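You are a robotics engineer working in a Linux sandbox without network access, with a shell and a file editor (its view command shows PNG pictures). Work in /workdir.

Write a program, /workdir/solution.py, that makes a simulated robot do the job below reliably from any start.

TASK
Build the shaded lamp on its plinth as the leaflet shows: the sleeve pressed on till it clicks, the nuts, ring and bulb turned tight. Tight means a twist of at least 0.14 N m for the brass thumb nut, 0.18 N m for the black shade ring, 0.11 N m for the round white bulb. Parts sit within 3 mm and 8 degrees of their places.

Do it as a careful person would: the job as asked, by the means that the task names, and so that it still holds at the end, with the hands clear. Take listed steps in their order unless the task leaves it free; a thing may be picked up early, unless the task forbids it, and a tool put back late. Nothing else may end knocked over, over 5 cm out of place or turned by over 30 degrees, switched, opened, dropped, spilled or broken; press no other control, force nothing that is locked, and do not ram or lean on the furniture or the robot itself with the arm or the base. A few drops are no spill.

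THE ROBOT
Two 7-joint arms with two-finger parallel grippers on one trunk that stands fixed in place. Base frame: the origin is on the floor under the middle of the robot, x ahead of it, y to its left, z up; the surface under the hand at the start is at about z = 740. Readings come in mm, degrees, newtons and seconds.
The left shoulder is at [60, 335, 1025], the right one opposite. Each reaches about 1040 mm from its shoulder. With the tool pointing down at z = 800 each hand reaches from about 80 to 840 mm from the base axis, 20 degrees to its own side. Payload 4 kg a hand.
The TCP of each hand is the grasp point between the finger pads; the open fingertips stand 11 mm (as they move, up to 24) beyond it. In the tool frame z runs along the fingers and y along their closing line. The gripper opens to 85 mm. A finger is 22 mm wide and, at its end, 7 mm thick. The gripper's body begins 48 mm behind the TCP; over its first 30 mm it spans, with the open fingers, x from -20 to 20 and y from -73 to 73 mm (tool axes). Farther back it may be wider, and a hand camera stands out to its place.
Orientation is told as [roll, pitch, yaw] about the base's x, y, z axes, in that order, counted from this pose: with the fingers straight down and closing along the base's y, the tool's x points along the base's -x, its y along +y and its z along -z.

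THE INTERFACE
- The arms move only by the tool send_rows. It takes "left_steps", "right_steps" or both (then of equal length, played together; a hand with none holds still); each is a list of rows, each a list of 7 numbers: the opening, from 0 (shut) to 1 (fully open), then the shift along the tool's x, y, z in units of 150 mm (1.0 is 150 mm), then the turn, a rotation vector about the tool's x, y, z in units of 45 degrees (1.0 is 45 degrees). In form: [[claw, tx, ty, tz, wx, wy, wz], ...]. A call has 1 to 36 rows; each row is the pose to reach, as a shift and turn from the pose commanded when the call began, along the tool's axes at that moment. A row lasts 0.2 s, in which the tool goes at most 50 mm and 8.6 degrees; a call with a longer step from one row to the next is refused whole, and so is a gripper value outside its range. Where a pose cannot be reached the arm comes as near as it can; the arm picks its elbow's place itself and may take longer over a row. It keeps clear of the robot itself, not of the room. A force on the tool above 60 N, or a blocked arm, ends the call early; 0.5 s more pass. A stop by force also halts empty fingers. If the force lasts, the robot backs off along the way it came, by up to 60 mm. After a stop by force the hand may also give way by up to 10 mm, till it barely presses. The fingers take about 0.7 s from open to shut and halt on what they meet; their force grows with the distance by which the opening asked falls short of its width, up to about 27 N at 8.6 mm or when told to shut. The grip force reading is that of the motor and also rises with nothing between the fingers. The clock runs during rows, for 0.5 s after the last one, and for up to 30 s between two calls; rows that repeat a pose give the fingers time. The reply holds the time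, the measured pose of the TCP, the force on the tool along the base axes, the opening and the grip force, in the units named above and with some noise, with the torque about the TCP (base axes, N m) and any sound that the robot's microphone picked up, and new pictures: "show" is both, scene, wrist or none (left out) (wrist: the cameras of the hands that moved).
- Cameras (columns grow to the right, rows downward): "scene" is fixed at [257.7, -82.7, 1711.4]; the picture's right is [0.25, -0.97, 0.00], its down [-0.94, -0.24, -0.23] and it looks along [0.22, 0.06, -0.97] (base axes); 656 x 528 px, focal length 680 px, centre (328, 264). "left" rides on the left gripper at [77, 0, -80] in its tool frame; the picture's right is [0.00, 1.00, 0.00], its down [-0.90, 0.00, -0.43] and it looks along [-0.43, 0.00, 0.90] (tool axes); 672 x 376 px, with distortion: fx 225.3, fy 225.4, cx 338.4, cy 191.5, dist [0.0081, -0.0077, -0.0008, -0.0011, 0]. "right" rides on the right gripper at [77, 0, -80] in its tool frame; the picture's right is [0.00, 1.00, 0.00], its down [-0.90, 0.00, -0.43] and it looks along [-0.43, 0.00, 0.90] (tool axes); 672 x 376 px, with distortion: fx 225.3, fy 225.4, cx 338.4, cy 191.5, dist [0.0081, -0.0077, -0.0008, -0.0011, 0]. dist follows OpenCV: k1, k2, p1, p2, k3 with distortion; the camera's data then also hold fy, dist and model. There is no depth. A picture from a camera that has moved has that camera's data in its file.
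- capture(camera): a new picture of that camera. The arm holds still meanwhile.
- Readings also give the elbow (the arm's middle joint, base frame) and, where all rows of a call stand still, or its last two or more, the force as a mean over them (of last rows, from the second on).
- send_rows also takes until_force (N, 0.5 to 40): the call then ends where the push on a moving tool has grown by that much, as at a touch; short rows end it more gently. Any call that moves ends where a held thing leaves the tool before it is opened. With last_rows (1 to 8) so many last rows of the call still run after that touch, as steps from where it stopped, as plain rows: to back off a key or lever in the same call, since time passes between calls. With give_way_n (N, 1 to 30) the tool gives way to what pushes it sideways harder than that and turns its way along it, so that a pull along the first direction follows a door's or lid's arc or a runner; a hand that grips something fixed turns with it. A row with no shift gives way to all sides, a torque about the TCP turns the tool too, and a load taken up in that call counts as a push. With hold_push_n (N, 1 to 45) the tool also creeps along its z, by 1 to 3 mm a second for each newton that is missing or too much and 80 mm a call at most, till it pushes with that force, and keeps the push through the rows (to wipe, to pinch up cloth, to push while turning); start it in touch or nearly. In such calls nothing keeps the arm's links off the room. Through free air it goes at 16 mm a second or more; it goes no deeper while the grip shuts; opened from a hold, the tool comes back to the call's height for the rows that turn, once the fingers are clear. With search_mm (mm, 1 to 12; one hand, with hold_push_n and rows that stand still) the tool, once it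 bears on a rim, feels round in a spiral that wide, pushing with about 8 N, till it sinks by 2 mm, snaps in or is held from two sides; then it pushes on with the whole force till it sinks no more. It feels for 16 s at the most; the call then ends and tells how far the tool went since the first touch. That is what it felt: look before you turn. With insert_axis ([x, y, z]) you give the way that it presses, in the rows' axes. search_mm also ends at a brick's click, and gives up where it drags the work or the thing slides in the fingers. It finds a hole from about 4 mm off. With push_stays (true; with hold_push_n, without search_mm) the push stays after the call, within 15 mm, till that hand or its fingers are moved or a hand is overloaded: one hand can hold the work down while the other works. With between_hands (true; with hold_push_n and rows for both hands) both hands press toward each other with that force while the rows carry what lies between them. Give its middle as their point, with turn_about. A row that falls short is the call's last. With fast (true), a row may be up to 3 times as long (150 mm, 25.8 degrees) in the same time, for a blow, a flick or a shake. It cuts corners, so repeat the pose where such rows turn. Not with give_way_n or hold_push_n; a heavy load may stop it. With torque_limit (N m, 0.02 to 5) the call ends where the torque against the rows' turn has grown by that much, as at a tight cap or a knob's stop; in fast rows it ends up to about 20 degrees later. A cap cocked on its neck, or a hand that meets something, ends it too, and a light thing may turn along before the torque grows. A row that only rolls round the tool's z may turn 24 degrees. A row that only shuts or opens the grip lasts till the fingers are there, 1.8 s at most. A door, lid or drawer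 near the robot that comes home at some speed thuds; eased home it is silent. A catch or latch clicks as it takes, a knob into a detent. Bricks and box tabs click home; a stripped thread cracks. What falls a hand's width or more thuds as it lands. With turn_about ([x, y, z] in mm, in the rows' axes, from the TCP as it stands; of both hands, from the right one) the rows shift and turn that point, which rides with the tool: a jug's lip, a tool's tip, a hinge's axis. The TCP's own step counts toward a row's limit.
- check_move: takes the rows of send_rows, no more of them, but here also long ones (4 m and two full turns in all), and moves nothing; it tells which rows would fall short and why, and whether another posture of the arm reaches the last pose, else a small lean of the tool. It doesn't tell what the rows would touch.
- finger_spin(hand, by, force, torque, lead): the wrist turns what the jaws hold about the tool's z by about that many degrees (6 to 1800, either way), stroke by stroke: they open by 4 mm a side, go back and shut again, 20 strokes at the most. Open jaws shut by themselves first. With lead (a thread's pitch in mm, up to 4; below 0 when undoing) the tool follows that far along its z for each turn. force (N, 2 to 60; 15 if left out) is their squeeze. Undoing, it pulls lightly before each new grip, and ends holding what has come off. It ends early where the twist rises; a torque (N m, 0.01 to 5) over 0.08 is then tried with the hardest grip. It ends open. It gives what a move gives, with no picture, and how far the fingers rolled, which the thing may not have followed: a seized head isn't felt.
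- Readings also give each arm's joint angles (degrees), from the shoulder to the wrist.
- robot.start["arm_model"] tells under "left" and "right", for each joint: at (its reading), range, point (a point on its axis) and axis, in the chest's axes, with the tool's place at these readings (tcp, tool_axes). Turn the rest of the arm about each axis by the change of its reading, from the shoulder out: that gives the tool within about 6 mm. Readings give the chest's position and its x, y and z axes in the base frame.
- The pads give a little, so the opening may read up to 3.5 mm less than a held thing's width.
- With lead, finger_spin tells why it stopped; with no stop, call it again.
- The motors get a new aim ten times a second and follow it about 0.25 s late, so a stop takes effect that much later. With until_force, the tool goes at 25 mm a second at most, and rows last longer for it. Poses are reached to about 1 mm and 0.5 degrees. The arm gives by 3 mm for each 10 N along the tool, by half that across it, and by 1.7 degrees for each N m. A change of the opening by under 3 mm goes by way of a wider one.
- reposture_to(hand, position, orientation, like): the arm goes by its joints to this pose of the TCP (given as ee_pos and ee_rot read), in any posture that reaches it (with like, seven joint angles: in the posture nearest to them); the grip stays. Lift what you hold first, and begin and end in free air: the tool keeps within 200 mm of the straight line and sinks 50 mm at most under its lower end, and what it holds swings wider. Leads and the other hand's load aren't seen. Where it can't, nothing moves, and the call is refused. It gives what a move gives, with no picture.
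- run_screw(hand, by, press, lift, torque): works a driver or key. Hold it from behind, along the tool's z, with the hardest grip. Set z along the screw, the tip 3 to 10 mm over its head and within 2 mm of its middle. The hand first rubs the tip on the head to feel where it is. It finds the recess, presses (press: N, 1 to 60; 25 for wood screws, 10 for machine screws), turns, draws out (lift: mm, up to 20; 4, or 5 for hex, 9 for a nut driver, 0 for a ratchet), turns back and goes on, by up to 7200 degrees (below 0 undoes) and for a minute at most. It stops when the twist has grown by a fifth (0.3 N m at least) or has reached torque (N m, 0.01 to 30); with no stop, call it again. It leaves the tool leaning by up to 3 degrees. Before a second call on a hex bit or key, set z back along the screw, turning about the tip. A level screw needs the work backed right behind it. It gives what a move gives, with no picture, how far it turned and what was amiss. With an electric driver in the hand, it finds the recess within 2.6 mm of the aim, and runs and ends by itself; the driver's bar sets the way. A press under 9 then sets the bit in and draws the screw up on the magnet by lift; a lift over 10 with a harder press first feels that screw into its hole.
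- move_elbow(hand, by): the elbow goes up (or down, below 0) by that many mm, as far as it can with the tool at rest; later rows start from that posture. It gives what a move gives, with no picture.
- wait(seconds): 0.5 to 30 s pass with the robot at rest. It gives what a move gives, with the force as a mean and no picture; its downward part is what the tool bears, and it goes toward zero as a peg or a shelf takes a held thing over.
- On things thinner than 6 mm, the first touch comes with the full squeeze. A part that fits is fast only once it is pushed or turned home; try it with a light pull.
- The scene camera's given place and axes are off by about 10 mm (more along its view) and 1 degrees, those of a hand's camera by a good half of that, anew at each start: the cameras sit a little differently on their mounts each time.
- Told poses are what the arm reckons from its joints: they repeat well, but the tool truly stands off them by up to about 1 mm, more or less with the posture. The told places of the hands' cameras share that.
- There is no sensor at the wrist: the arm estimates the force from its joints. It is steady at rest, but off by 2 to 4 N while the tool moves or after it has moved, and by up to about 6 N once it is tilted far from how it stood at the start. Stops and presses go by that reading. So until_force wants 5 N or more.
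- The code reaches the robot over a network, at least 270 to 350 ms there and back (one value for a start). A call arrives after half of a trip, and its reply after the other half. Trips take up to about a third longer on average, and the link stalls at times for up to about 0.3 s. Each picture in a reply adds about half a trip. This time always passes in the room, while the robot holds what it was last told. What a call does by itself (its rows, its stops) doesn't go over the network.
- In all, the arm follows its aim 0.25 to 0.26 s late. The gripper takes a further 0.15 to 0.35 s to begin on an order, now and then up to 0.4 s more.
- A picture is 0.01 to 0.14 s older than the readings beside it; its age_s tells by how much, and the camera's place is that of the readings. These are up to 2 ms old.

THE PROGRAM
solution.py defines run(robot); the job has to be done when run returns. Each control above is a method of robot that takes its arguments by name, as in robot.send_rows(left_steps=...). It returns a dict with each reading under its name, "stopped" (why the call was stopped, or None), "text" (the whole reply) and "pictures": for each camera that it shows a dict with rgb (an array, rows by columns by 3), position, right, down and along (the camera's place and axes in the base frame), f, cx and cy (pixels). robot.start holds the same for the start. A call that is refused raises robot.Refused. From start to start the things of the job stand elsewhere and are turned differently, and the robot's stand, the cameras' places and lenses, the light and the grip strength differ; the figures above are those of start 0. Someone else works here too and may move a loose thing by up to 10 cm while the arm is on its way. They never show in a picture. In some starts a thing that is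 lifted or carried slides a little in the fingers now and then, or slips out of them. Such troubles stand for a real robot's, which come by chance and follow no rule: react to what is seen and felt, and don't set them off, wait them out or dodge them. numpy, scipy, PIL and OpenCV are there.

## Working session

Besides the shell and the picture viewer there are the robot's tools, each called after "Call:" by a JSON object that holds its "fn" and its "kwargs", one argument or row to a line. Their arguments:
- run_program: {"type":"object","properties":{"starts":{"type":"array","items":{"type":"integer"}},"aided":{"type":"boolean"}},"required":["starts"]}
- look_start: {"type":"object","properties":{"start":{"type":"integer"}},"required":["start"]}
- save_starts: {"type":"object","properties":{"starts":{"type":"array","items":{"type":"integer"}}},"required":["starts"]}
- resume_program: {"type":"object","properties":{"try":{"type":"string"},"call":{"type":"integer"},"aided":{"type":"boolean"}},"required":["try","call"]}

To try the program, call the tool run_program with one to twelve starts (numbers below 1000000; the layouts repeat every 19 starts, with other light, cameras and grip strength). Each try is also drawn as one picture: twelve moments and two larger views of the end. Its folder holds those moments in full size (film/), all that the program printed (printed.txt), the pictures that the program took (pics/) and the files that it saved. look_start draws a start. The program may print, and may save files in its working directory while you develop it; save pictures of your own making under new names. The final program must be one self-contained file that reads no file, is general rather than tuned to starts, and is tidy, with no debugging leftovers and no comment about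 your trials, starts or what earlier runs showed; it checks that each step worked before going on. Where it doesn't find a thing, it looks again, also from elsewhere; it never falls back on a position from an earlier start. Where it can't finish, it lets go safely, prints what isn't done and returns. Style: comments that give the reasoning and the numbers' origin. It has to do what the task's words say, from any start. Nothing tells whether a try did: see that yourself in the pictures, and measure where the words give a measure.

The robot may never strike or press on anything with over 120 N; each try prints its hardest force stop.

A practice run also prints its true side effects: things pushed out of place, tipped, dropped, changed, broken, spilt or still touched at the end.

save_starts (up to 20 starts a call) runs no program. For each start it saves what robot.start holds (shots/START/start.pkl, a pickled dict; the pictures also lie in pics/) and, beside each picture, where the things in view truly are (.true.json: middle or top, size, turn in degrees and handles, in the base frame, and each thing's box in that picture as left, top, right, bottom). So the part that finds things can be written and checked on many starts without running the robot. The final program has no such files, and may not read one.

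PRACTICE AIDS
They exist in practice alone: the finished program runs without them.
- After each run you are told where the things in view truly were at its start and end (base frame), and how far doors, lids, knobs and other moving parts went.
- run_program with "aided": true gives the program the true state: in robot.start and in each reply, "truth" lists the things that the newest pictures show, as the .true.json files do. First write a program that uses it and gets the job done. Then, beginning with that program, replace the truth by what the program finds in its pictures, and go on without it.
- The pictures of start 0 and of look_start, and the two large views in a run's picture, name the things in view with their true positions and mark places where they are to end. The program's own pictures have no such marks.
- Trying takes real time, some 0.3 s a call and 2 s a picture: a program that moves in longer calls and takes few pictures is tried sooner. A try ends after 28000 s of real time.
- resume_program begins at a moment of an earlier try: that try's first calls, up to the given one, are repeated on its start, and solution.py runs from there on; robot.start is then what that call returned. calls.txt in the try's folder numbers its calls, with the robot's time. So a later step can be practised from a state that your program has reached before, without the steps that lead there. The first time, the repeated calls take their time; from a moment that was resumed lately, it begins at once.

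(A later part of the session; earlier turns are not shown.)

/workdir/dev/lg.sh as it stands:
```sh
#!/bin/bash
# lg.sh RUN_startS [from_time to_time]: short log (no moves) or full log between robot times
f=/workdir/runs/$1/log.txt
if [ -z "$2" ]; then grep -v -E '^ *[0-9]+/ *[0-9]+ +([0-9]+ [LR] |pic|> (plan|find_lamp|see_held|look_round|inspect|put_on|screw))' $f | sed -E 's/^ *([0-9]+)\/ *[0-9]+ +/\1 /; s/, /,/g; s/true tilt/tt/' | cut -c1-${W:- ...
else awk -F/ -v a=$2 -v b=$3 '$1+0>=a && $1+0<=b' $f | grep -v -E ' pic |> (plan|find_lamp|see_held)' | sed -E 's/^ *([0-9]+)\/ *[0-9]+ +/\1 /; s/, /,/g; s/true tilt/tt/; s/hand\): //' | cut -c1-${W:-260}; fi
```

Call:
{"fn": "run_program", "kwargs": {
  "starts": [153,156,157,159,161,163,164,165,166,167,169,170],
  "aided": true
}}

```text
start 153: the program ran to its end; ended at 1416 s after 805 calls; force stops 0; side effects: none; picture: runs/033_start153/film.png
truly, at the start (base frame, mm): porcelain lamp holder middle [450.0, 145.0, 759.0], turned -90.0 degrees; contact insert middle [450.0, -142.0, 761.0], turned 151.0 degrees; enamel lamp shade middle [425.0, -235.0, 763.0], turned -90.0 degrees; brass thumb nut middle [256.0, 24.0, 758.0], turned 5.0 degrees; brass thumb nut middle [224.0, 88.0, 746.0], turned -16.0 degrees; black holder sleeve middle [329.0, 15.0, 772.0], turned 80.0 degrees; black shade ring middle [304.0, -120.0, 758.0], turned 71.0 degrees; round white bulb middle [255.0, -271.0, 791.0], turned 162.0 degrees; shaded lamp leaflet middle [653.0, -53.0, 873.0], turned -91.0 degrees; lamp plinth middle [425.0, -40.0, 769.0], turned -90.0 degrees; shaded lamp work board middle [375.0, -40.0, 757.0], turned -90.0 degrees; orange pin keeper middle [385.0, -363.0, 758.0], turned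 -90.0 degrees; flat mains blade middle [395.0, -421.0, 766.0], turned -90.0 degrees; green circuit board middle [315.0, -425.0, 766.0], turned -90.0 degrees; flat mains blade middle [395.0, -459.0, 766.0], turned -90.0 degrees
truly, at the end (base frame, mm): porcelain lamp holder middle [425.0, -40.0, 781.0], turned -91.0 degrees; enamel lamp shade middle [425.0, -40.0, 816.0], turned -46.0 degrees; brass thumb nut middle [424.0, -86.0, 786.0], turned -131.0 degrees; black holder sleeve middle [425.0, -40.0, 808.0], turned 63.0 degrees; black shade ring middle [425.0, -40.0, 813.0], turned 36.0 degrees; round white bulb middle [414.0, -50.0, 843.0], turned 129.0 degrees; flat mains blade middle [395.0, -421.0, 766.0], turned -90.0 degrees; flat mains blade middle [395.0, -459.0, 766.0], turned -90.0 degrees; night light back shell middle [391.0, -555.0, 783.0], turned -90.0 degrees; green circuit board middle [315.0, -425.0, 766.0], turned -90.0 degrees; orange pin keeper middle [385.0, -363.0, 758.0], turned -90.0 degrees; night light work board middle [350.0, -555.0, 759.0], turned -90.0 degrees; night light leaflet middle [604.0, -555.0, 873.0], turned -90.0 degrees; black panda ear middle [274.0, -605.0, 763.0], turned -90.0 degrees; panda eye middle [328.0, -635.0, 761.0], turned -90.0 degrees; black panda ear middle [274.0, -665.0, 763.0], turned -90.0 degrees
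Stopped: 4 tries at the bulb failed. Not done: bulb

start 156: the program ran to its end; ended at 1198 s after 625 calls; force stops 0; side effects: none; picture: runs/033_start156/film.png
truly, at the start (base frame, mm): porcelain lamp holder middle [438.0, 322.0, 759.0], turned -180.0 degrees; contact insert middle [329.0, 37.0, 761.0], turned -88.0 degrees; enamel lamp shade middle [411.0, -116.0, 763.0], turned -170.0 degrees; brass thumb nut middle [297.0, 231.0, 758.0], turned -101.0 degrees; brass thumb nut middle [216.0, 197.0, 750.0], turned 140.0 degrees; black holder sleeve middle [310.0, 299.0, 772.0], turned 20.0 degrees; black shade ring middle [263.0, 46.0, 758.0], turned -84.0 degrees; round white bulb middle [237.0, -47.0, 779.0], turned -15.0 degrees; lamp plinth middle [425.0, 60.0, 769.0], turned -90.0 degrees; shaded lamp work board middle [375.0, 60.0, 757.0], turned -90.0 degrees; shaded lamp leaflet middle [641.0, 59.0, 873.0], turned -85.0 degrees; orange pin keeper middle [385.0, -263.0, 758.0], turned -90.0 degrees; flat mains blade middle [395.0, -321.0, 766.0], turned -90.0 degrees; green circuit board middle [315.0, -325.0, 766.0], turned -90.0 degrees; flat mains blade middle [395.0, -359.0, 766.0], turned -90.0 degrees
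truly, at the end (base frame, mm): porcelain lamp holder middle [425.0, 60.0, 781.0], turned 89.0 degrees; contact insert middle [425.0, 60.0, 789.0], turned -103.0 degrees; enamel lamp shade middle [426.0, 59.0, 816.0], turned 6.0 degrees; brass thumb nut middle [426.0, 106.0, 786.0], turned -43.0 degrees; black holder sleeve middle [425.0, 60.0, 808.0], turned 121.0 degrees; black shade ring middle [425.0, 60.0, 813.0], turned -4.0 degrees; round white bulb middle [425.0, 60.0, 838.0], turned -109.0 degrees; night light back shell middle [391.0, -455.0, 783.0], turned -90.0 degrees; flat mains blade middle [395.0, -359.0, 766.0], turned -90.0 degrees; flat mains blade middle [395.0, -321.0, 766.0], turned -90.0 degrees; night light work board middle [350.0, -455.0, 759.0], turned -90.0 degrees; panda eye middle [328.0, -535.0, 761.0], turned -90.0 degrees; black panda ear middle [274.0, -505.0, 763.0], turned -90.0 degrees; night light leaflet middle [604.0, -455.0, 873.0], turned -90.0 degrees; green circuit board middle [315.0, -325.0, 766.0], turned -90.0 degrees; black panda ear middle [274.0, -565.0, 763.0], turned -90.0 degrees
truly, parts that move: door lever turns from 0 (shut) to 40 (open) degrees: -0 at the start, -0 to -0 on the way, -0 at the end
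The lamp is built.

start 157: the program ran to its end; ended at 468 s after 233 calls; force stops 0; side effects: none; picture: runs/033_start157/film.png
truly, at the start (base frame, mm): porcelain lamp holder middle [550.0, 145.0, 759.0], turned -90.0 degrees; contact insert middle [331.0, -11.0, 749.0], turned -27.0 degrees; enamel lamp shade middle [525.0, -235.0, 763.0], turned -90.0 degrees; brass thumb nut middle [610.0, 71.0, 750.0], turned 85.0 degrees; brass thumb nut middle [437.0, -48.0, 758.0], turned 51.0 degrees; black holder sleeve middle [404.0, 210.0, 772.0], turned -166.0 degrees; black shade ring middle [480.0, 73.0, 758.0], turned 95.0 degrees; round white bulb middle [334.0, -152.0, 779.0], turned -42.0 degrees; lamp plinth middle [525.0, -40.0, 769.0], turned -90.0 degrees; shaded lamp work board middle [475.0, -40.0, 757.0], turned -90.0 degrees; orange pin keeper middle [485.0, -363.0, 758.0], turned -90.0 degrees; flat mains blade middle [495.0, -421.0, 766.0], turned -90.0 degrees; green circuit board middle [415.0, -425.0, 766.0], turned -90.0 degrees; flat mains blade middle [495.0, -459.0, 766.0], turned -90.0 degrees; shaded lamp leaflet middle [753.0, -65.0, 873.0], turned -92.0 degrees
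truly, at the end (base frame, mm): porcelain lamp holder middle [525.0, -40.0, 781.0], turned -91.0 degrees; contact insert middle [331.0, -11.0, 749.0], turned -27.0 degrees; enamel lamp shade middle [525.0, -235.0, 763.0], turned -90.0 degrees; brass thumb nut middle [610.0, 71.0, 750.0], turned 85.0 degrees; brass thumb nut middle [524.0, -85.0, 786.0], turned -25.0 degrees; black holder sleeve middle [404.0, 210.0, 772.0], turned -166.0 degrees; black shade ring middle [480.0, 73.0, 758.0], turned 95.0 degrees; round white bulb middle [334.0, -152.0, 779.0], turned -42.0 degrees; green circuit board middle [415.0, -425.0, 766.0], turned -90.0 degrees; flat mains blade middle [495.0, -459.0, 766.0], turned -90.0 degrees; flat mains blade middle [495.0, -421.0, 766.0], turned -90.0 degrees; night light back shell middle [491.0, -555.0, 783.0], turned -90.0 degrees; orange pin keeper middle [485.0, -363.0, 758.0], turned -90.0 degrees; black panda ear middle [374.0, -605.0, 763.0], turned -90.0 degrees; night light work board middle [450.0, -555.0, 759.0], turned -90.0 degrees; panda eye middle [428.0, -635.0, 761.0], turned -90.0 degrees
Stopped: 4 tries at the thumb nut failed. Not done: thumb nut, thumb nut, insert, sleeve, shade, shade ring, bulb

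start 159: the program ran to its end; ended at 1635 s after 880 calls; force stops 0; side effects: none; picture: runs/033_start159/film.png
truly, at the start (base frame, mm): porcelain lamp holder middle [513.0, 171.0, 759.0], turned 0.0 degrees; contact insert middle [334.0, 148.0, 749.0], turned -77.0 degrees; enamel lamp shade middle [546.0, -156.0, 763.0], turned -176.0 degrees; brass thumb nut middle [366.0, 279.0, 758.0], turned 17.0 degrees; brass thumb nut middle [607.0, 117.0, 750.0], turned -135.0 degrees; black holder sleeve middle [386.0, 211.0, 772.0], turned -169.0 degrees; black shade ring middle [361.0, -120.0, 758.0], turned 176.0 degrees; round white bulb middle [403.0, 30.0, 791.0], turned -51.0 degrees; flat mains blade middle [495.0, -321.0, 766.0], turned -90.0 degrees; orange pin keeper middle [485.0, -263.0, 758.0], turned -90.0 degrees; flat mains blade middle [495.0, -359.0, 766.0], turned -90.0 degrees; green circuit board middle [415.0, -325.0, 766.0], turned -90.0 degrees; lamp plinth middle [525.0, 60.0, 769.0], turned -90.0 degrees; shaded lamp work board middle [475.0, 60.0, 757.0], turned -90.0 degrees; night light back shell middle [491.0, -455.0, 783.0], turned -90.0 degrees; night light leaflet middle [704.0, -455.0, 873.0], turned -90.0 degrees
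truly, at the end (base frame, mm): porcelain lamp holder middle [525.0, 60.0, 781.0], turned 89.0 degrees; contact insert middle [525.0, 59.0, 789.0], turned -90.0 degrees; enamel lamp shade middle [607.0, 35.0, 783.0], turned -57.0 degrees; brass thumb nut middle [525.0, 15.0, 786.0], turned -24.0 degrees; brass thumb nut middle [526.0, 107.0, 786.0], turned -144.0 degrees; black holder sleeve middle [601.0, 34.0, 778.0], turned -103.0 degrees; round white bulb middle [633.0, 32.0, 800.0], turned 65.0 degrees; black panda ear middle [374.0, -505.0, 763.0], turned -90.0 degrees; night light back shell middle [491.0, -455.0, 783.0], turned -90.0 degrees; panda eye middle [428.0, -535.0, 761.0], turned -90.0 degrees; black panda ear middle [374.0, -565.0, 763.0], turned -90.0 degrees; night light work board middle [450.0, -455.0, 759.0], turned -90.0 degrees; flat mains blade middle [495.0, -359.0, 766.0], turned -90.0 degrees; green circuit board middle [415.0, -325.0, 766.0], turned -90.0 degrees; flat mains blade middle [495.0, -321.0, 766.0], turned -90.0 degrees; orange pin keeper middle [485.0, -263.0, 758.0], turned -90.0 degrees
Stopped: 4 tries at the bulb failed. Not done: shade ring, bulb

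start 161: the program ran to its end; ended at 1067 s after 550 calls; force stops 0; side effects: none; picture: runs/033_start161/film.png
truly, at the start (base frame, mm): porcelain lamp holder middle [616.0, 168.0, 759.0], turned -122.0 degrees; contact insert middle [407.0, 56.0, 761.0], turned 141.0 degrees; enamel lamp shade middle [575.0, -185.0, 763.0], turned -90.0 degrees; brass thumb nut middle [491.0, 275.0, 758.0], turned 146.0 degrees; brass thumb nut middle [477.0, 212.0, 758.0], turned -50.0 degrees; black holder sleeve middle [385.0, 268.0, 766.0], turned 151.0 degrees; black shade ring middle [459.0, -128.0, 758.0], turned -134.0 degrees; round white bulb middle [457.0, -205.0, 791.0], turned -90.0 degrees; orange pin keeper middle [535.0, -313.0, 758.0], turned -90.0 degrees; flat mains blade middle [545.0, -371.0, 766.0], turned -90.0 degrees; green circuit board middle [465.0, -375.0, 766.0], turned -90.0 degrees; lamp plinth middle [575.0, 10.0, 769.0], turned -90.0 degrees; shaded lamp work board middle [525.0, 10.0, 757.0], turned -90.0 degrees; flat mains blade middle [545.0, -409.0, 766.0], turned -90.0 degrees; night light back shell middle [541.0, -505.0, 783.0], turned -90.0 degrees; night light work board middle [500.0, -505.0, 759.0], turned -90.0 degrees
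truly, at the end (base frame, mm): porcelain lamp holder middle [575.0, 10.0, 781.0], turned -91.0 degrees; contact insert middle [575.0, 10.0, 789.0], turned 155.0 degrees; enamel lamp shade middle [576.0, 9.0, 816.0], turned 122.0 degrees; brass thumb nut middle [576.0, 56.0, 786.0], turned 85.0 degrees; brass thumb nut middle [574.0, -36.0, 786.0], turned -83.0 degrees; black holder sleeve middle [575.0, 10.0, 808.0], turned -86.0 degrees; black shade ring middle [575.0, 10.0, 813.0], turned 9.0 degrees; round white bulb middle [575.0, 10.0, 838.0], turned -104.0 degrees; green circuit board middle [465.0, -375.0, 766.0], turned -90.0 degrees; black panda ear middle [424.0, -555.0, 763.0], turned -90.0 degrees; night light back shell middle [541.0, -505.0, 783.0], turned -90.0 degrees; flat mains blade middle [545.0, -409.0, 766.0], turned -90.0 degrees; flat mains blade middle [545.0, -371.0, 766.0], turned -90.0 degrees; night light work board middle [500.0, -505.0, 759.0], turned -90.0 degrees; panda eye middle [478.0, -585.0, 761.0], turned -90.0 degrees; black panda ear middle [424.0, -615.0, 763.0], turned -90.0 degrees
The lamp is built.

start 163: the program ran to its end; ended at 1232 s after 627 calls; force stops 0; side effects: none; picture: runs/033_start163/film.png
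truly, at the start (base frame, mm): porcelain lamp holder middle [459.0, 360.0, 759.0], turned -173.0 degrees; contact insert middle [482.0, 284.0, 761.0], turned -123.0 degrees; enamel lamp shade middle [425.0, -85.0, 763.0], turned -90.0 degrees; brass thumb nut middle [369.0, 387.0, 750.0], turned 67.0 degrees; brass thumb nut middle [299.0, 255.0, 758.0], turned -122.0 degrees; black holder sleeve middle [296.0, 168.0, 772.0], turned 96.0 degrees; black shade ring middle [249.0, 46.0, 758.0], turned 113.0 degrees; round white bulb middle [294.0, -63.0, 791.0], turned 6.0 degrees; lamp plinth middle [425.0, 110.0, 769.0], turned -90.0 degrees; shaded lamp work board middle [375.0, 110.0, 757.0], turned -90.0 degrees; shaded lamp leaflet middle [625.0, 78.0, 873.0], turned -92.0 degrees; orange pin keeper middle [385.0, -213.0, 758.0], turned -90.0 degrees; flat mains blade middle [395.0, -271.0, 766.0], turned -90.0 degrees; green circuit board middle [315.0, -275.0, 766.0], turned -90.0 degrees; flat mains blade middle [395.0, -309.0, 766.0], turned -90.0 degrees; door middle [822.0, 850.0, 999.0], turned to 0.0 degrees (shut 0.0, open 100.0)
truly, at the end (base frame, mm): porcelain lamp holder middle [425.0, 110.0, 781.0], turned 89.0 degrees; contact insert middle [425.0, 110.0, 789.0], turned -144.0 degrees; enamel lamp shade middle [426.0, 110.0, 816.0], turned 119.0 degrees; brass thumb nut middle [426.0, 156.0, 786.0], turned 35.0 degrees; brass thumb nut middle [424.0, 64.0, 786.0], turned -175.0 degrees; black holder sleeve middle [425.0, 110.0, 808.0], turned -144.0 degrees; black shade ring middle [425.0, 110.0, 813.0], turned 169.0 degrees; round white bulb middle [425.0, 110.0, 838.0], turned -54.0 degrees; night light back shell middle [391.0, -405.0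, 783.0], turned -90.0 degrees; panda eye middle [328.0, -485.0, 761.0], turned -90.0 degrees; black panda ear middle [274.0, -455.0, 763.0], turned -90.0 degrees; night light work board middle [350.0, -405.0, 759.0], turned -90.0 degrees; flat mains blade middle [395.0, -309.0, 766.0], turned -90.0 degrees; black panda ear middle [274.0, -515.0, 763.0], turned -90.0 degrees; night light leaflet middle [604.0, -405.0, 873.0], turned -90.0 degrees; flat mains blade middle [395.0, -271.0, 766.0], turned -90.0 degrees
truly, parts that move: door turns from 0 (shut) to 100 (open) degrees: 0 at the start, 0 to 0 on the way, 0 at the end
The lamp is built.

start 164: the program ran to its end; ended at 1102 s after 612 calls; force stops 0; side effects: none; picture: runs/033_start164/film.png
truly, at the start (base frame, mm): porcelain lamp holder middle [432.0, 262.0, 759.0], turned -95.0 degrees; contact insert middle [279.0, 79.0, 761.0], turned -58.0 degrees; enamel lamp shade middle [425.0, -108.0, 763.0], turned -15.0 degrees; brass thumb nut middle [292.0, 307.0, 758.0], turned -117.0 degrees; brass thumb nut middle [230.0, -13.0, 746.0], turned -172.0 degrees; black holder sleeve middle [233.0, 260.0, 766.0], turned -90.0 degrees; black shade ring middle [310.0, -55.0, 758.0], turned -90.0 degrees; round white bulb middle [235.0, -155.0, 779.0], turned 89.0 degrees; shaded lamp leaflet middle [646.0, 39.0, 873.0], turned -95.0 degrees; orange pin keeper middle [385.0, -263.0, 758.0], turned -90.0 degrees; lamp plinth middle [425.0, 60.0, 769.0], turned -90.0 degrees; flat mains blade middle [395.0, -321.0, 766.0], turned -90.0 degrees; flat mains blade middle [395.0, -359.0, 766.0], turned -90.0 degrees; shaded lamp work board middle [375.0, 60.0, 757.0], turned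 -90.0 degrees; green circuit board middle [315.0, -325.0, 766.0], turned -90.0 degrees; night light back shell middle [391.0, -455.0, 783.0], turned -90.0 degrees
truly, at the end (base frame, mm): porcelain lamp holder middle [425.0, 62.0, 781.0], turned -91.0 degrees; contact insert middle [279.0, 79.0, 761.0], turned -58.0 degrees; enamel lamp shade middle [425.0, -108.0, 763.0], turned -15.0 degrees; brass thumb nut middle [425.0, 15.0, 786.0], turned -163.0 degrees; brass thumb nut middle [426.0, 107.0, 786.0], turned 22.0 degrees; black holder sleeve middle [232.0, 260.0, 766.0], turned -90.0 degrees; black shade ring middle [310.0, -55.0, 758.0], turned -90.0 degrees; round white bulb middle [235.0, -155.0, 779.0], turned 89.0 degrees; night light back shell middle [391.0, -455.0, 783.0], turned -90.0 degrees; flat mains blade middle [395.0, -359.0, 766.0], turned -90.0 degrees; flat mains blade middle [395.0, -321.0, 766.0], turned -90.0 degrees; night light work board middle [350.0, -455.0, 759.0], turned -90.0 degrees; panda eye middle [328.0, -535.0, 761.0], turned -90.0 degrees; black panda ear middle [274.0, -505.0, 763.0], turned -90.0 degrees; night light leaflet middle [604.0, -455.0, 873.0], turned -90.0 degrees; green circuit board middle [315.0, -325.0, 766.0], turned -90.0 degrees
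Stopped: 4 tries at the thumb nut failed. Not done: thumb nut, insert, sleeve, shade, shade ring, bulb

start 165: the program ran to its end; ended at 1185 s after 634 calls; force stops 0; side effects: none; picture: runs/033_start165/film.png
truly, at the start (base frame, mm): porcelain lamp holder middle [586.0, 281.0, 759.0], turned 92.0 degrees; contact insert middle [382.0, 125.0, 761.0], turned -13.0 degrees; enamel lamp shade middle [544.0, -146.0, 763.0], turned 14.0 degrees; brass thumb nut middle [463.0, -37.0, 758.0], turned -7.0 degrees; brass thumb nut middle [341.0, 243.0, 750.0], turned -140.0 degrees; black holder sleeve middle [413.0, 199.0, 772.0], turned 176.0 degrees; black shade ring middle [349.0, -97.0, 758.0], turned 60.0 degrees; round white bulb middle [384.0, 25.0, 791.0], turned -130.0 degrees; lamp plinth middle [525.0, 60.0, 769.0], turned -90.0 degrees; shaded lamp work board middle [475.0, 60.0, 757.0], turned -90.0 degrees; orange pin keeper middle [485.0, -263.0, 758.0], turned -90.0 degrees; flat mains blade middle [495.0, -321.0, 766.0], turned -90.0 degrees; green circuit board middle [415.0, -325.0, 766.0], turned -90.0 degrees; shaded lamp leaflet middle [743.0, 47.0, 873.0], turned -87.0 degrees; flat mains blade middle [495.0, -359.0, 766.0], turned -90.0 degrees
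truly, at the end (base frame, mm): porcelain lamp holder middle [526.0, 60.0, 781.0], turned 88.0 degrees; enamel lamp shade middle [525.0, 59.0, 816.0], turned -58.0 degrees; black holder sleeve middle [526.0, 60.0, 808.0], turned 0.0 degrees; black shade ring middle [526.0, 60.0, 813.0], turned -37.0 degrees; round white bulb middle [526.0, 60.0, 838.0], turned -74.0 degrees; black panda ear middle [374.0, -505.0, 763.0], turned -90.0 degrees; night light back shell middle [491.0, -455.0, 783.0], turned -90.0 degrees; panda eye middle [428.0, -535.0, 761.0], turned -90.0 degrees; night light work board middle [450.0, -455.0, 759.0], turned -90.0 degrees; flat mains blade middle [495.0, -359.0, 766.0], turned -90.0 degrees; black panda ear middle [374.0, -565.0, 763.0], turned -90.0 degrees; green circuit board middle [415.0, -325.0, 766.0], turned -90.0 degrees; flat mains blade middle [495.0, -321.0, 766.0], turned -90.0 degrees; orange pin keeper middle [485.0, -263.0, 758.0], turned -90.0 degrees; night light leaflet middle [704.0, -455.0, 873.0], turned -90.0 degrees
The lamp is built.

start 166: the program ran to its end; ended at 1014 s after 541 calls; force stops 0; side effects: none; picture: runs/033_start166/film.png
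truly, at the start (base frame, mm): porcelain lamp holder middle [626.0, 161.0, 759.0], turned 97.0 degrees; contact insert middle [552.0, 89.0, 761.0], turned -116.0 degrees; enamel lamp shade middle [575.0, -235.0, 763.0], turned -90.0 degrees; brass thumb nut middle [420.0, 163.0, 758.0], turned 52.0 degrees; brass thumb nut middle [534.0, 167.0, 758.0], turned 167.0 degrees; black holder sleeve middle [468.0, 104.0, 772.0], turned 77.0 degrees; black shade ring middle [441.0, -40.0, 758.0], turned 75.0 degrees; round white bulb middle [459.0, -133.0, 791.0], turned -97.0 degrees; orange pin keeper middle [535.0, -363.0, 758.0], turned -90.0 degrees; lamp plinth middle [575.0, -40.0, 769.0], turned -90.0 degrees; shaded lamp work board middle [525.0, -40.0, 757.0], turned -90.0 degrees; flat mains blade middle [545.0, -421.0, 766.0], turned -90.0 degrees; green circuit board middle [465.0, -425.0, 766.0], turned -90.0 degrees; flat mains blade middle [545.0, -459.0, 766.0], turned -90.0 degrees; shaded lamp leaflet middle [791.0, -38.0, 873.0], turned -86.0 degrees; night light back shell middle [541.0, -555.0, 783.0], turned -90.0 degrees
truly, at the end (base frame, mm): porcelain lamp holder middle [575.0, -41.0, 781.0], turned 89.0 degrees; enamel lamp shade middle [576.0, -40.0, 816.0], turned 142.0 degrees; black holder sleeve middle [575.0, -41.0, 808.0], turned -35.0 degrees; black shade ring middle [575.0, -41.0, 813.0], turned -45.0 degrees; round white bulb middle [575.0, -41.0, 838.0], turned -29.0 degrees; green circuit board middle [465.0, -425.0, 766.0], turned -90.0 degrees; flat mains blade middle [545.0, -421.0, 766.0], turned -90.0 degrees; flat mains blade middle [545.0, -459.0, 766.0], turned -90.0 degrees; black panda ear middle [424.0, -605.0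, 763.0], turned -90.0 degrees; night light back shell middle [541.0, -555.0, 783.0], turned -90.0 degrees; orange pin keeper middle [535.0, -363.0, 758.0], turned -90.0 degrees; night light work board middle [500.0, -555.0, 759.0], turned -90.0 degrees; panda eye middle [478.0, -635.0, 761.0], turned -90.0 degrees; black panda ear middle [424.0, -665.0, 763.0], turned -90.0 degrees
The lamp is built.

start 167: the program ran to its end; ended at 1048 s after 560 calls; force stops 0; side effects: none; picture: runs/033_start167/film.png
truly, at the start (base frame, mm): porcelain lamp holder middle [403.0, 134.0, 759.0], turned -42.0 degrees; contact insert middle [341.0, 225.0, 761.0], turned 71.0 degrees; enamel lamp shade middle [425.0, -235.0, 763.0], turned -90.0 degrees; brass thumb nut middle [276.0, 72.0, 758.0], turned 83.0 degrees; brass thumb nut middle [237.0, 19.0, 746.0], turned 130.0 degrees; black holder sleeve middle [285.0, -56.0, 772.0], turned 84.0 degrees; black shade ring middle [262.0, -163.0, 758.0], turned -64.0 degrees; round white bulb middle [275.0, -295.0, 791.0], turned -177.0 degrees; orange pin keeper middle [385.0, -363.0, 758.0], turned -90.0 degrees; lamp plinth middle [425.0, -40.0, 769.0], turned -90.0 degrees; flat mains blade middle [395.0, -421.0, 766.0], turned -90.0 degrees; flat mains blade middle [395.0, -459.0, 766.0], turned -90.0 degrees; shaded lamp work board middle [375.0, -40.0, 757.0], turned -90.0 degrees; shaded lamp leaflet middle [637.0, -91.0, 873.0], turned -93.0 degrees; green circuit board middle [315.0, -425.0, 766.0], turned -90.0 degrees; night light leaflet middle [604.0, -555.0, 873.0], turned -90.0 degrees
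truly, at the end (base frame, mm): porcelain lamp holder middle [426.0, -39.0, 781.0], turned 89.0 degrees; enamel lamp shade middle [425.0, -38.0, 816.0], turned -47.0 degrees; brass thumb nut middle [426.0, 6.0, 786.0], turned 50.0 degrees; black holder sleeve middle [426.0, -39.0, 808.0], turned 53.0 degrees; black shade ring middle [426.0, -39.0, 813.0], turned -45.0 degrees; round white bulb middle [426.0, -39.0, 838.0], turned 17.0 degrees; flat mains blade middle [395.0, -421.0, 766.0], turned -90.0 degrees; flat mains blade middle [395.0, -459.0, 766.0], turned -90.0 degrees; night light back shell middle [391.0, -555.0, 783.0], turned -90.0 degrees; green circuit board middle [315.0, -425.0, 766.0], turned -90.0 degrees; orange pin keeper middle [385.0, -363.0, 758.0], turned -90.0 degrees; night light work board middle [350.0, -555.0, 759.0], turned -90.0 degrees; night light leaflet middle [604.0, -555.0, 873.0], turned -90.0 degrees; black panda ear middle [274.0, -605.0, 763.0], turned -90.0 degrees; panda eye middle [328.0, -635.0, 761.0], turned -90.0 degrees; black panda ear middle [274.0, -665.0, 763.0], turned -90.0 degrees
The lamp is built.

start 169: the program ran to its end; ended at 1414 s after 732 calls; force stops 0; side effects: none; picture: runs/033_start169/film.png
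truly, at the start (base frame, mm): porcelain lamp holder middle [474.0, 138.0, 759.0], turned 86.0 degrees; contact insert middle [409.0, 218.0, 761.0], turned 149.0 degrees; enamel lamp shade middle [436.0, -217.0, 763.0], turned -81.0 degrees; brass thumb nut middle [241.0, 22.0, 750.0], turned 83.0 degrees; brass thumb nut middle [241.0, 200.0, 748.0], turned 37.0 degrees; black holder sleeve middle [231.0, 121.0, 765.0], turned 86.0 degrees; black shade ring middle [243.0, -139.0, 755.0], turned 68.0 degrees; round white bulb middle [235.0, -254.0, 779.0], turned -125.0 degrees; shaded lamp leaflet middle [644.0, -20.0, 873.0], turned -93.0 degrees; orange pin keeper middle [385.0, -363.0, 758.0], turned -90.0 degrees; lamp plinth middle [425.0, -40.0, 769.0], turned -90.0 degrees; flat mains blade middle [395.0, -421.0, 766.0], turned -90.0 degrees; flat mains blade middle [395.0, -459.0, 766.0], turned -90.0 degrees; shaded lamp work board middle [375.0, -40.0, 757.0], turned -90.0 degrees; green circuit board middle [315.0, -425.0, 766.0], turned -90.0 degrees; night light leaflet middle [604.0, -555.0, 873.0], turned -90.0 degrees
truly, at the end (base frame, mm): enamel lamp shade middle [424.0, -41.0, 816.0], turned -23.0 degrees; black holder sleeve middle [425.0, -40.0, 808.0], turned 31.0 degrees; black shade ring middle [425.0, -40.0, 813.0], turned 116.0 degrees; round white bulb middle [425.0, -40.0, 838.0], turned 40.0 degrees; flat mains blade middle [395.0, -459.0, 766.0], turned -90.0 degrees; flat mains blade middle [395.0, -421.0, 766.0], turned -90.0 degrees; night light back shell middle [391.0, -555.0, 783.0], turned -90.0 degrees; green circuit board middle [315.0, -425.0, 766.0], turned -90.0 degrees; orange pin keeper middle [385.0, -363.0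, 758.0], turned -90.0 degrees; night light work board middle [350.0, -555.0, 759.0], turned -90.0 degrees; night light leaflet middle [604.0, -555.0, 873.0], turned -90.0 degrees; black panda ear middle [274.0, -605.0, 763.0], turned -90.0 degrees; panda eye middle [328.0, -635.0, 761.0], turned -90.0 degrees; black panda ear middle [274.0, -665.0, 763.0], turned -90.0 degrees
The lamp is built.

start 170: the program ran to its end; ended at 1342 s after 695 calls; force stops 0; side effects: none; picture: runs/033_start170/film.png
truly, at the start (base frame, mm): porcelain lamp holder middle [500.0, 95.0, 759.0], turned -90.0 degrees; contact insert middle [281.0, -147.0, 749.0], turned -61.0 degrees; enamel lamp shade middle [500.0, -281.0, 763.0], turned 83.0 degrees; brass thumb nut middle [307.0, 159.0, 758.0], turned -178.0 degrees; brass thumb nut middle [397.0, 23.0, 758.0], turned 162.0 degrees; black holder sleeve middle [313.0, -218.0, 772.0], turned 28.0 degrees; black shade ring middle [372.0, -98.0, 758.0], turned 135.0 degrees; round white bulb middle [314.0, -301.0, 791.0], turned 125.0 degrees; orange pin keeper middle [435.0, -413.0, 758.0], turned -90.0 degrees; flat mains blade middle [445.0, -471.0, 766.0], turned -90.0 degrees; flat mains blade middle [445.0, -509.0, 766.0], turned -90.0 degrees; green circuit board middle [365.0, -475.0, 766.0], turned -90.0 degrees; shaded lamp leaflet middle [705.0, -65.0, 873.0], turned -88.0 degrees; lamp plinth middle [475.0, -90.0, 769.0], turned -90.0 degrees; night light leaflet middle [654.0, -605.0, 873.0], turned -90.0 degrees; night light back shell middle [441.0, -605.0, 783.0], turned -90.0 degrees
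truly, at the end (base frame, mm): porcelain lamp holder middle [476.0, -90.0, 781.0], turned -92.0 degrees; enamel lamp shade middle [477.0, -90.0, 817.0], turned -139.0 degrees; brass thumb nut middle [476.0, -44.0, 786.0], turned -110.0 degrees; black holder sleeve middle [476.0, -90.0, 809.0], turned 106.0 degrees; black shade ring middle [476.0, -90.0, 814.0], turned -154.0 degrees; round white bulb middle [476.0, -90.0, 842.0], turned 24.0 degrees; flat mains blade middle [445.0, -471.0, 766.0], turned -90.0 degrees; green circuit board middle [365.0, -475.0, 766.0], turned -90.0 degrees; flat mains blade middle [445.0, -509.0, 766.0], turned -90.0 degrees; orange pin keeper middle [435.0, -413.0, 758.0], turned -90.0 degrees; night light back shell middle [441.0, -605.0, 783.0], turned -90.0 degrees; night light work board middle [400.0, -605.0, 759.0], turned -90.0 degrees; black panda ear middle [324.0, -655.0, 763.0], turned -90.0 degrees; panda eye middle [378.0, -685.0, 761.0], turned -90.0 degrees; night light leaflet middle [654.0, -605.0, 873.0], turned -90.0 degrees; black panda ear middle [324.0, -715.0, 763.0], turned -90.0 degrees
Stopped: 4 tries at the bulb failed. Not done: bulb
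```

```bash
cd /workdir
for s in 153 159 170; do echo "=== $s"; W=170 dev/lg.sh 033_start$s | awk '/=== mount bulb/{m=1} m' | grep -v -E ' off \[|> recover|> straighten|> pick_up|> find_axis|=== mount| ! ' | sed -E 's/posture \[[^]]*\]?//g; s/\([0-9]+,[0-9]+\)//; s/ open [0-9]+//' | head -40; done; grep -c -E "heard: pop" runs/033*/log.txt
```

```text
=== 153
784 < plan left final True lean 0 grasp [0.0,0.0,66.2] picktilt 0  -> [425.0,-39.1,798.9] tilt 0 
796 locate bulb  [261.9,-261.9,796.3] tilt 42 | err [6.9,9.1,5.3] tt 0 0.6s
796 < plan left final True lean 30 grasp [5.1,0.0,64.9] picktilt 16  -> [425.0,-39.1,798.9] tilt 0 
815 < see_held moved [0.1,0.2,-1.3] 0.0deg shares [0.42,0.33,0.24,0.42] [424.4,-38.9,886.7] tilt 0 | err [8.4,8.1,-5.3] tt 41
815 < find_lamp sleeve moved [-0.2,-1.1,0.0] 0.00deg share 0.49 n 59 [424.8,-40.2,808.2] tilt 0 | err [-0.2,-0.2,0.2] tt 0
830 < find_lamp sleeve moved [0.0,0.0,0.0] 0.00deg share 0.18 n 269 [424.8,-40.2,808.2] tilt 0 | err [-0.2,-0.2,0.2] tt 0
830 locate bulb  [425.3,-38.7,828.0] tilt 0 | err [11.3,13.3,-17.0] tt 89 0.7s
830 < inspect left None shares [0.11,0.55,0.55] [425.3,-38.7,828.0] tilt 0 | err [11.3,13.3,-17.0] tt 89
830 ## The bulb is not on yet: the bulb is not on its seat.
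838 < plan left final True lean 0 grasp [0.0,0.0,66.2] picktilt 0  -> [424.8,-40.2,798.9] tilt 0 
847 locate bulb  NONE 0.5s
866 locate bulb  NONE 0.7s
892 locate bulb  NONE 1.6s
918 locate bulb  NONE 2.0s
946 locate bulb  [425.6,-38.9,828.8] tilt 0 | err [11.6,13.1,-16.2] tt 89 2.3s
946 < plan right final True lean 0 grasp [0.0,0.0,66.2] picktilt 0  -> [424.8,-40.2,798.9] tilt 0 
957 locate bulb  NONE 0.8s
981 locate bulb  NONE 1.4s
1006 locate bulb  [425.5,-39.1,829.2] tilt 0 | err [11.5,12.9,-15.8] tt 89 2.3s
1006 < plan left final True lean 0 grasp [0.0,0.0,66.2] picktilt 0  -> [424.8,-40.2,798.9] tilt 0 
1016 locate bulb  [425.8,-39.4,828.4] tilt 0 | err [11.8,12.6,-16.6] tt 89 1.2s
1016 < plan left final True lean 0 grasp [0.0,0.0,66.2] picktilt 0  -> [424.8,-40.2,798.9] tilt 0 
1035 < see_held moved [0.0,0.0,0.0] 0.0deg shares [0.7,0.23,0.14,0.08] [424.7,-40.1,885.4] tilt 0 | err [13.7,11.9,-15.6] tt 88
1035 < find_lamp sleeve moved [0.7,0.5,0.0] 0.00deg share 0.41 n 324 [425.5,-39.7,808.2] tilt 0 | err [0.5,0.3,0.2] tt 0
1051 < find_lamp sleeve moved [0.6,-0.1,0.0] 0.00deg share 0.26 n 257 [426.0,-39.8,808.2] tilt 0 | err [1.0,0.2,0.2] tt 0
1051 locate bulb  [426.9,-37.8,830.0] tilt 0 | err [10.9,13.2,-13.0] tt 79 0.9s
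1051 < inspect left None shares [0.65,0.68,0.66] [426.9,-37.8,830.0] tilt 0 | err [10.9,13.2,-13.0] tt 79
1051 ## The bulb is not on yet: the bulb is not on its seat.
1065 < plan left final True lean 0 grasp [0.0,0.0,66.2] picktilt 0  -> [426.0,-39.8,798.9] tilt 0 
1074 locate bulb  NONE 0.8s
1097 locate bulb  NONE 1.1s
1122 locate bulb  NONE 1.9s
1147 locate bulb  NONE 1.7s
1175 locate bulb  [426.8,-37.6,830.2] tilt 0 | err [10.8,13.4,-12.8] tt 79 2.5s
1175 < plan right final True lean 0 grasp [0.0,0.0,66.2] picktilt 0  -> [426.0,-39.8,798.9] tilt 0 
1186 locate bulb  NONE 0.8s
1210 locate bulb  NONE 1.3s
1237 locate bulb  NONE 1.7s
1264 locate bulb  NONE 2.1s
1291 locate bulb  [426.8,-37.7,830.3] tilt 0 | err [10.8,13.3,-12.7] tt 79 2.4s
=== 159
1136 < plan right final True lean 0 grasp [0.0,0.0,66.2] picktilt 0  -> [524.4,62.5,799.1] tilt 0 
1145 locate bulb  [403.6,32.2,792.4] tilt 0 | err [0.6,1.2,1.4] tt 0 0.9s
1145 < plan right final True lean 0 grasp [0.0,0.0,66.2] picktilt 0  -> [524.4,62.5,799.1] tilt 0 
1163 < see_held moved [0.1,0.7,1.3] 0.0deg shares [0.54,0.55,0.34,0.51] [524.3,63.1,884.0] tilt 0 | err [0.3,1.1,-0.0] tt 0
1163 < find_lamp sleeve moved [-0.5,0.1,-0.0] 0.23deg share 0.37 n 311 [523.9,62.6,808.4] tilt 0 | err [-1.1,2.6,0.4] tt 0
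1179 < find_lamp sleeve moved [-0.0,0.3,0.0] 0.40deg share 0.39 n 241 [523.9,62.9,808.4] tilt 0 | err [-1.1,2.9,0.4] tt 0
1179 < inspect left 9.0 shares [0.18,0.33,0.49] [523.9,62.9,847.3] tilt 0 | err [-1.1,2.9,0.3] tt 0
1194 < find_axis [525.04  62.02] was [523.9,62.9,808.1] z 808.3 share 0.34 [525.0,62.0,847.6] tilt 0 | err [0.0,2.0,0.6] tt 0
1207 < screw tight False left 6.0
1216 < find_lamp sleeve moved [0.0,0.2,0.0] 0.70deg share 0.32 n 243 [523.9,63.2,808.3] tilt 0 | err [-1.1,1.2,0.3] tt 0
1216 < inspect left 9.1 shares [0.3,0.63,0.63] [523.9,63.1,847.4] tilt 0 | err [-1.1,1.1,1.4] tt 0
1216 ## The bulb is not on yet: the sleeve's catch let go.
1232 > click_home
1240 < find_lamp sleeve moved [-0.1,0.8,0.0] 1.21deg share 0.35 n 218 [523.8,64.0,808.3] tilt 0 | err [-1.2,2.0,0.3] tt 0
1240 < inspect left 9.1 shares [0.18,0.36,0.51] [523.8,64.0,847.3] tilt 0 | err [-1.2,2.0,1.3] tt 0
1257 < find_axis [524.9   63.33] was [523.9,64.0,808.1] z 808.2 share 0.35 [524.9,63.3,847.3] tilt 0 | err [-0.1,1.3,1.3] tt 0
1284 < find_lamp sleeve moved [0.8,-0.9,0.0] 2.07deg share 0.33 n 218 [524.6,63.0,808.2] tilt 0 | err [-0.4,3.0,0.2] tt 0
1284 < inspect left 9.4 shares [0.22,0.51,0.55] [524.6,63.0,847.4] tilt 0 | err [-0.4,3.0,0.4] tt 0
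1299 < find_axis [525.18  62.2 ] was [524.7,63.0,808.4] z 808.3 share 0.38 [525.2,62.2,847.3] tilt 0 | err [0.2,2.2,0.3] tt 0
1312 < screw tight False left 4.9
1320 < find_lamp sleeve moved [-0.5,0.5,0.0] 3.47deg share 0.32 n 218 [524.2,63.6,808.0] tilt 0 | err [-0.8,1.6,0.0] tt 0
1320 < inspect left 9.8 shares [0.28,0.58,0.58] [524.1,63.6,847.2] tilt 0 | err [-0.9,1.6,1.2] tt 0
1320 ## The bulb is not on yet: the sleeve's catch let go.
1336 > click_home
1344 < find_lamp sleeve moved [0.3,0.4,0.0] 5.36deg share 0.35 n 222 [524.5,64.0,807.3] tilt 0 | err [-0.5,2.0,-0.7] tt 0
1344 < inspect left 11.0 shares [0.15,0.19,0.39] [524.5,64.0,846.7] tilt 0 | err [-0.5,2.0,0.7] tt 0
1360 < find_axis [525.17  63.35] was [524.5,64.0,809.5] z 810.5 share 0.32 [525.2,63.3,847.8] tilt 0 | err [0.2,1.3,1.8] tt 0
1389 < find_lamp sleeve moved [0.0,-1.7,0.0] 4.74deg share 0.31 n 256 [524.5,62.4,805.4] tilt 0 | err [-0.5,1.4,-2.6] tt 0
1389 locate bulb  NONE 1.0s
1410 locate bulb  NONE 0.6s
1438 locate bulb  NONE 1.3s
1464 locate bulb  NONE 1.5s
1489 locate bulb  NONE 1.7s
1489 ## The bulb is not on yet: the bulb is not to be seen.
1503 > click_home
1510 < find_lamp sleeve moved [-0.2,0.1,0.0] 0.00deg share 0.21 n 518 [524.3,62.4,800.8] tilt 0 | err [-76.7,28.4,22.8] tt 55
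1510 locate shade ring  NONE 0.8s
1529 locate bulb  NONE 1.0s
1529 locate shade ring  NONE 1.5s
1555 locate bulb  NONE 1.7s
=== 170
870 < plan left final True lean 0 grasp [0.0,0.0,66.2] picktilt 0  -> [475.5,-90.9,798.6] tilt 0 
880 locate bulb  [314.6,-301.2,791.9] tilt 0 | err [0.6,-0.2,0.9] tt 0 0.7s
880 < plan left final True lean 0 grasp [0.0,0.0,66.2] picktilt 0  -> [475.5,-90.9,798.6] tilt 0 
899 < see_held moved [0.1,-0.1,0.7] 0.0deg shares [0.56,0.57,0.35,0.51] [474.8,-90.7,884.5] tilt 0 | err [-0.2,-0.7,0.5] tt 0
899 < find_lamp sleeve moved [-0.4,-0.4,0.0] 0.00deg share 0.41 n 248 [475.1,-91.3,807.9] tilt 0 | err [-0.9,-1.3,-0.1] tt 0
914 < find_lamp sleeve moved [-0.1,0.1,0.0] 0.00deg share 0.38 n 236 [475.0,-91.1,807.9] tilt 0 | err [0.0,-1.1,-0.1] tt 0
914 < inspect left 9.6 shares [0.28,0.56,0.63] [475.0,-91.1,847.4] tilt 0 | err [0.0,-1.1,0.4] tt 0
926 < find_axis [476.12 -90.38] was [475.0,-91.1,808.2] z 808.4 share 0.45 [476.1,-90.4,847.6] tilt 0 | err [1.1,-0.4,0.6] tt 0
940 < screw tight False left 6.0
948 < find_lamp sleeve moved [-0.2,0.4,-0.0] 0.00deg share 0.47 n 226 [474.8,-90.7,807.9] tilt 0 | err [-1.2,-0.7,-1.1] tt 0
948 < inspect left 9.7 shares [0.22,0.56,0.62] [474.8,-90.7,847.6] tilt 0 | err [-1.2,-0.7,0.6] tt 0
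948 ## The bulb is not on yet: the sleeve's catch let go.
954 > click_home
962 < find_lamp sleeve moved [0.1,-0.2,0.0] 0.00deg share 0.45 n 214 [474.9,-90.9,807.9] tilt 0 | err [-1.1,-0.9,-1.1] tt 0
962 < inspect left 9.9 shares [0.22,0.59,0.64] [474.9,-90.9,847.7] tilt 0 | err [-1.1,-0.9,0.7] tt 0
974 < find_axis [475.94 -90.33] was [474.9,-90.9,808.5] z 808.2 share 0.39 [475.9,-90.4,847.4] tilt 0 | err [-0.1,-0.4,0.4] tt 0
1004 < find_lamp sleeve moved [0.9,0.1,0.0] 0.00deg share 0.37 n 280 [475.8,-90.8,807.9] tilt 0 | err [-0.2,-0.8,-0.1] tt 0
1004 < inspect left 9.0 shares [0.44,0.66,0.66] [475.8,-90.8,846.8] tilt 0 | err [-0.2,-0.8,0.8] tt 0
1019 < find_axis [476.27 -90.42] was [475.8,-90.8,807.6] z 807.2 share 0.43 [476.3,-90.4,846.4] tilt 0 | err [0.3,-0.4,0.4] tt 0
1031 < screw tight False left 4.5
1040 < find_lamp sleeve moved [-0.5,0.1,0.0] 0.00deg share 0.44 n 228 [475.3,-90.7,807.9] tilt 0 | err [-0.7,-0.7,-1.1] tt 0
1040 < inspect left 9.1 shares [0.25,0.58,0.63] [475.3,-90.7,846.9] tilt 0 | err [-0.7,-0.7,0.9] tt 0
1040 ## The bulb is not on yet: the sleeve's catch let go.
1046 > click_home
1054 < find_lamp sleeve moved [-0.1,-0.3,-0.0] 0.00deg share 0.45 n 212 [475.2,-90.9,807.9] tilt 0 | err [-0.8,-0.9,-1.1] tt 0
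1054 < inspect left 9.3 shares [0.22,0.59,0.63] [475.2,-90.9,847.1] tilt 0 | err [-0.8,-0.9,1.1] tt 0
1068 < find_axis [476.25 -90.48] was [475.2,-90.9,807.8] z 807.5 share 0.42 [476.2,-90.5,846.8] tilt 0 | err [0.2,-0.5,0.8] tt 0
1095 < find_lamp sleeve moved [0.7,0.2,0.0] 0.00deg share 0.39 n 265 [475.9,-90.7,807.9] tilt 0 | err [-0.1,-0.7,-0.1] tt 0
1095 < inspect left 8.1 shares [0.6,0.65,0.65] [475.9,-90.7,845.9] tilt 0 | err [-0.1,-0.7,0.9] tt 0
1109 < find_axis [476.22 -90.31] was [475.9,-90.7,806.6] z 806.4 share 0.50 [476.2,-90.3,845.7] tilt 0 | err [0.2,-0.3,0.7] tt 0
1123 < screw tight False left 3.6
1130 < find_lamp sleeve moved [-0.4,0.0,0.0] 0.00deg share 0.43 n 212 [475.4,-90.6,807.9] tilt 0 | err [-0.6,0.4,-1.1] tt 0
1130 < inspect left 7.9 shares [0.38,0.54,0.56] [475.4,-90.6,845.8] tilt 0 | err [-0.6,0.4,0.8] tt 0
1130 ## The bulb is not on yet: the sleeve's catch let go.
1136 > click_home
1144 < find_lamp sleeve moved [0.0,-0.1,0.0] 0.00deg share 0.43 n 219 [475.4,-90.8,808.0] tilt 0 | err [-0.6,0.2,-1.0] tt 0
1144 < inspect left 7.3 shares [0.56,0.57,0.61] [475.4,-90.8,845.3] tilt 0 | err [-0.6,0.2,0.3] tt 0
1156 < find_axis [476.15 -90.81] was [475.4,-90.8,805.9] z 806.1 share 0.36 [476.2,-90.8,845.6] tilt 0 | err [0.2,0.2,0.6] tt 0
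1184 < find_lamp sleeve moved [0.7,-0.2,0.0] 0.00deg share 0.40 n 250 [476.1,-90.9,808.2] tilt 0 | err [0.1,-0.9,0.2] tt 0
1184 < inspect left 5.6 shares [0.66,0.68,0.68] [476.1,-90.9,844.2] tilt 0 | err [0.1,-0.9,0.2] tt 0
runs/033_start153/log.txt:0
runs/033_start156/log.txt:1
runs/033_start157/log.txt:0
runs/033_start159/log.txt:4
runs/033_start161/log.txt:1
runs/033_start163/log.txt:2
runs/033_start164/log.txt:0
runs/033_start165/log.txt:2
runs/033_start166/log.txt:1
runs/033_start167/log.txt:1
runs/033_start169/log.txt:0
runs/033_start170/log.txt:4
```

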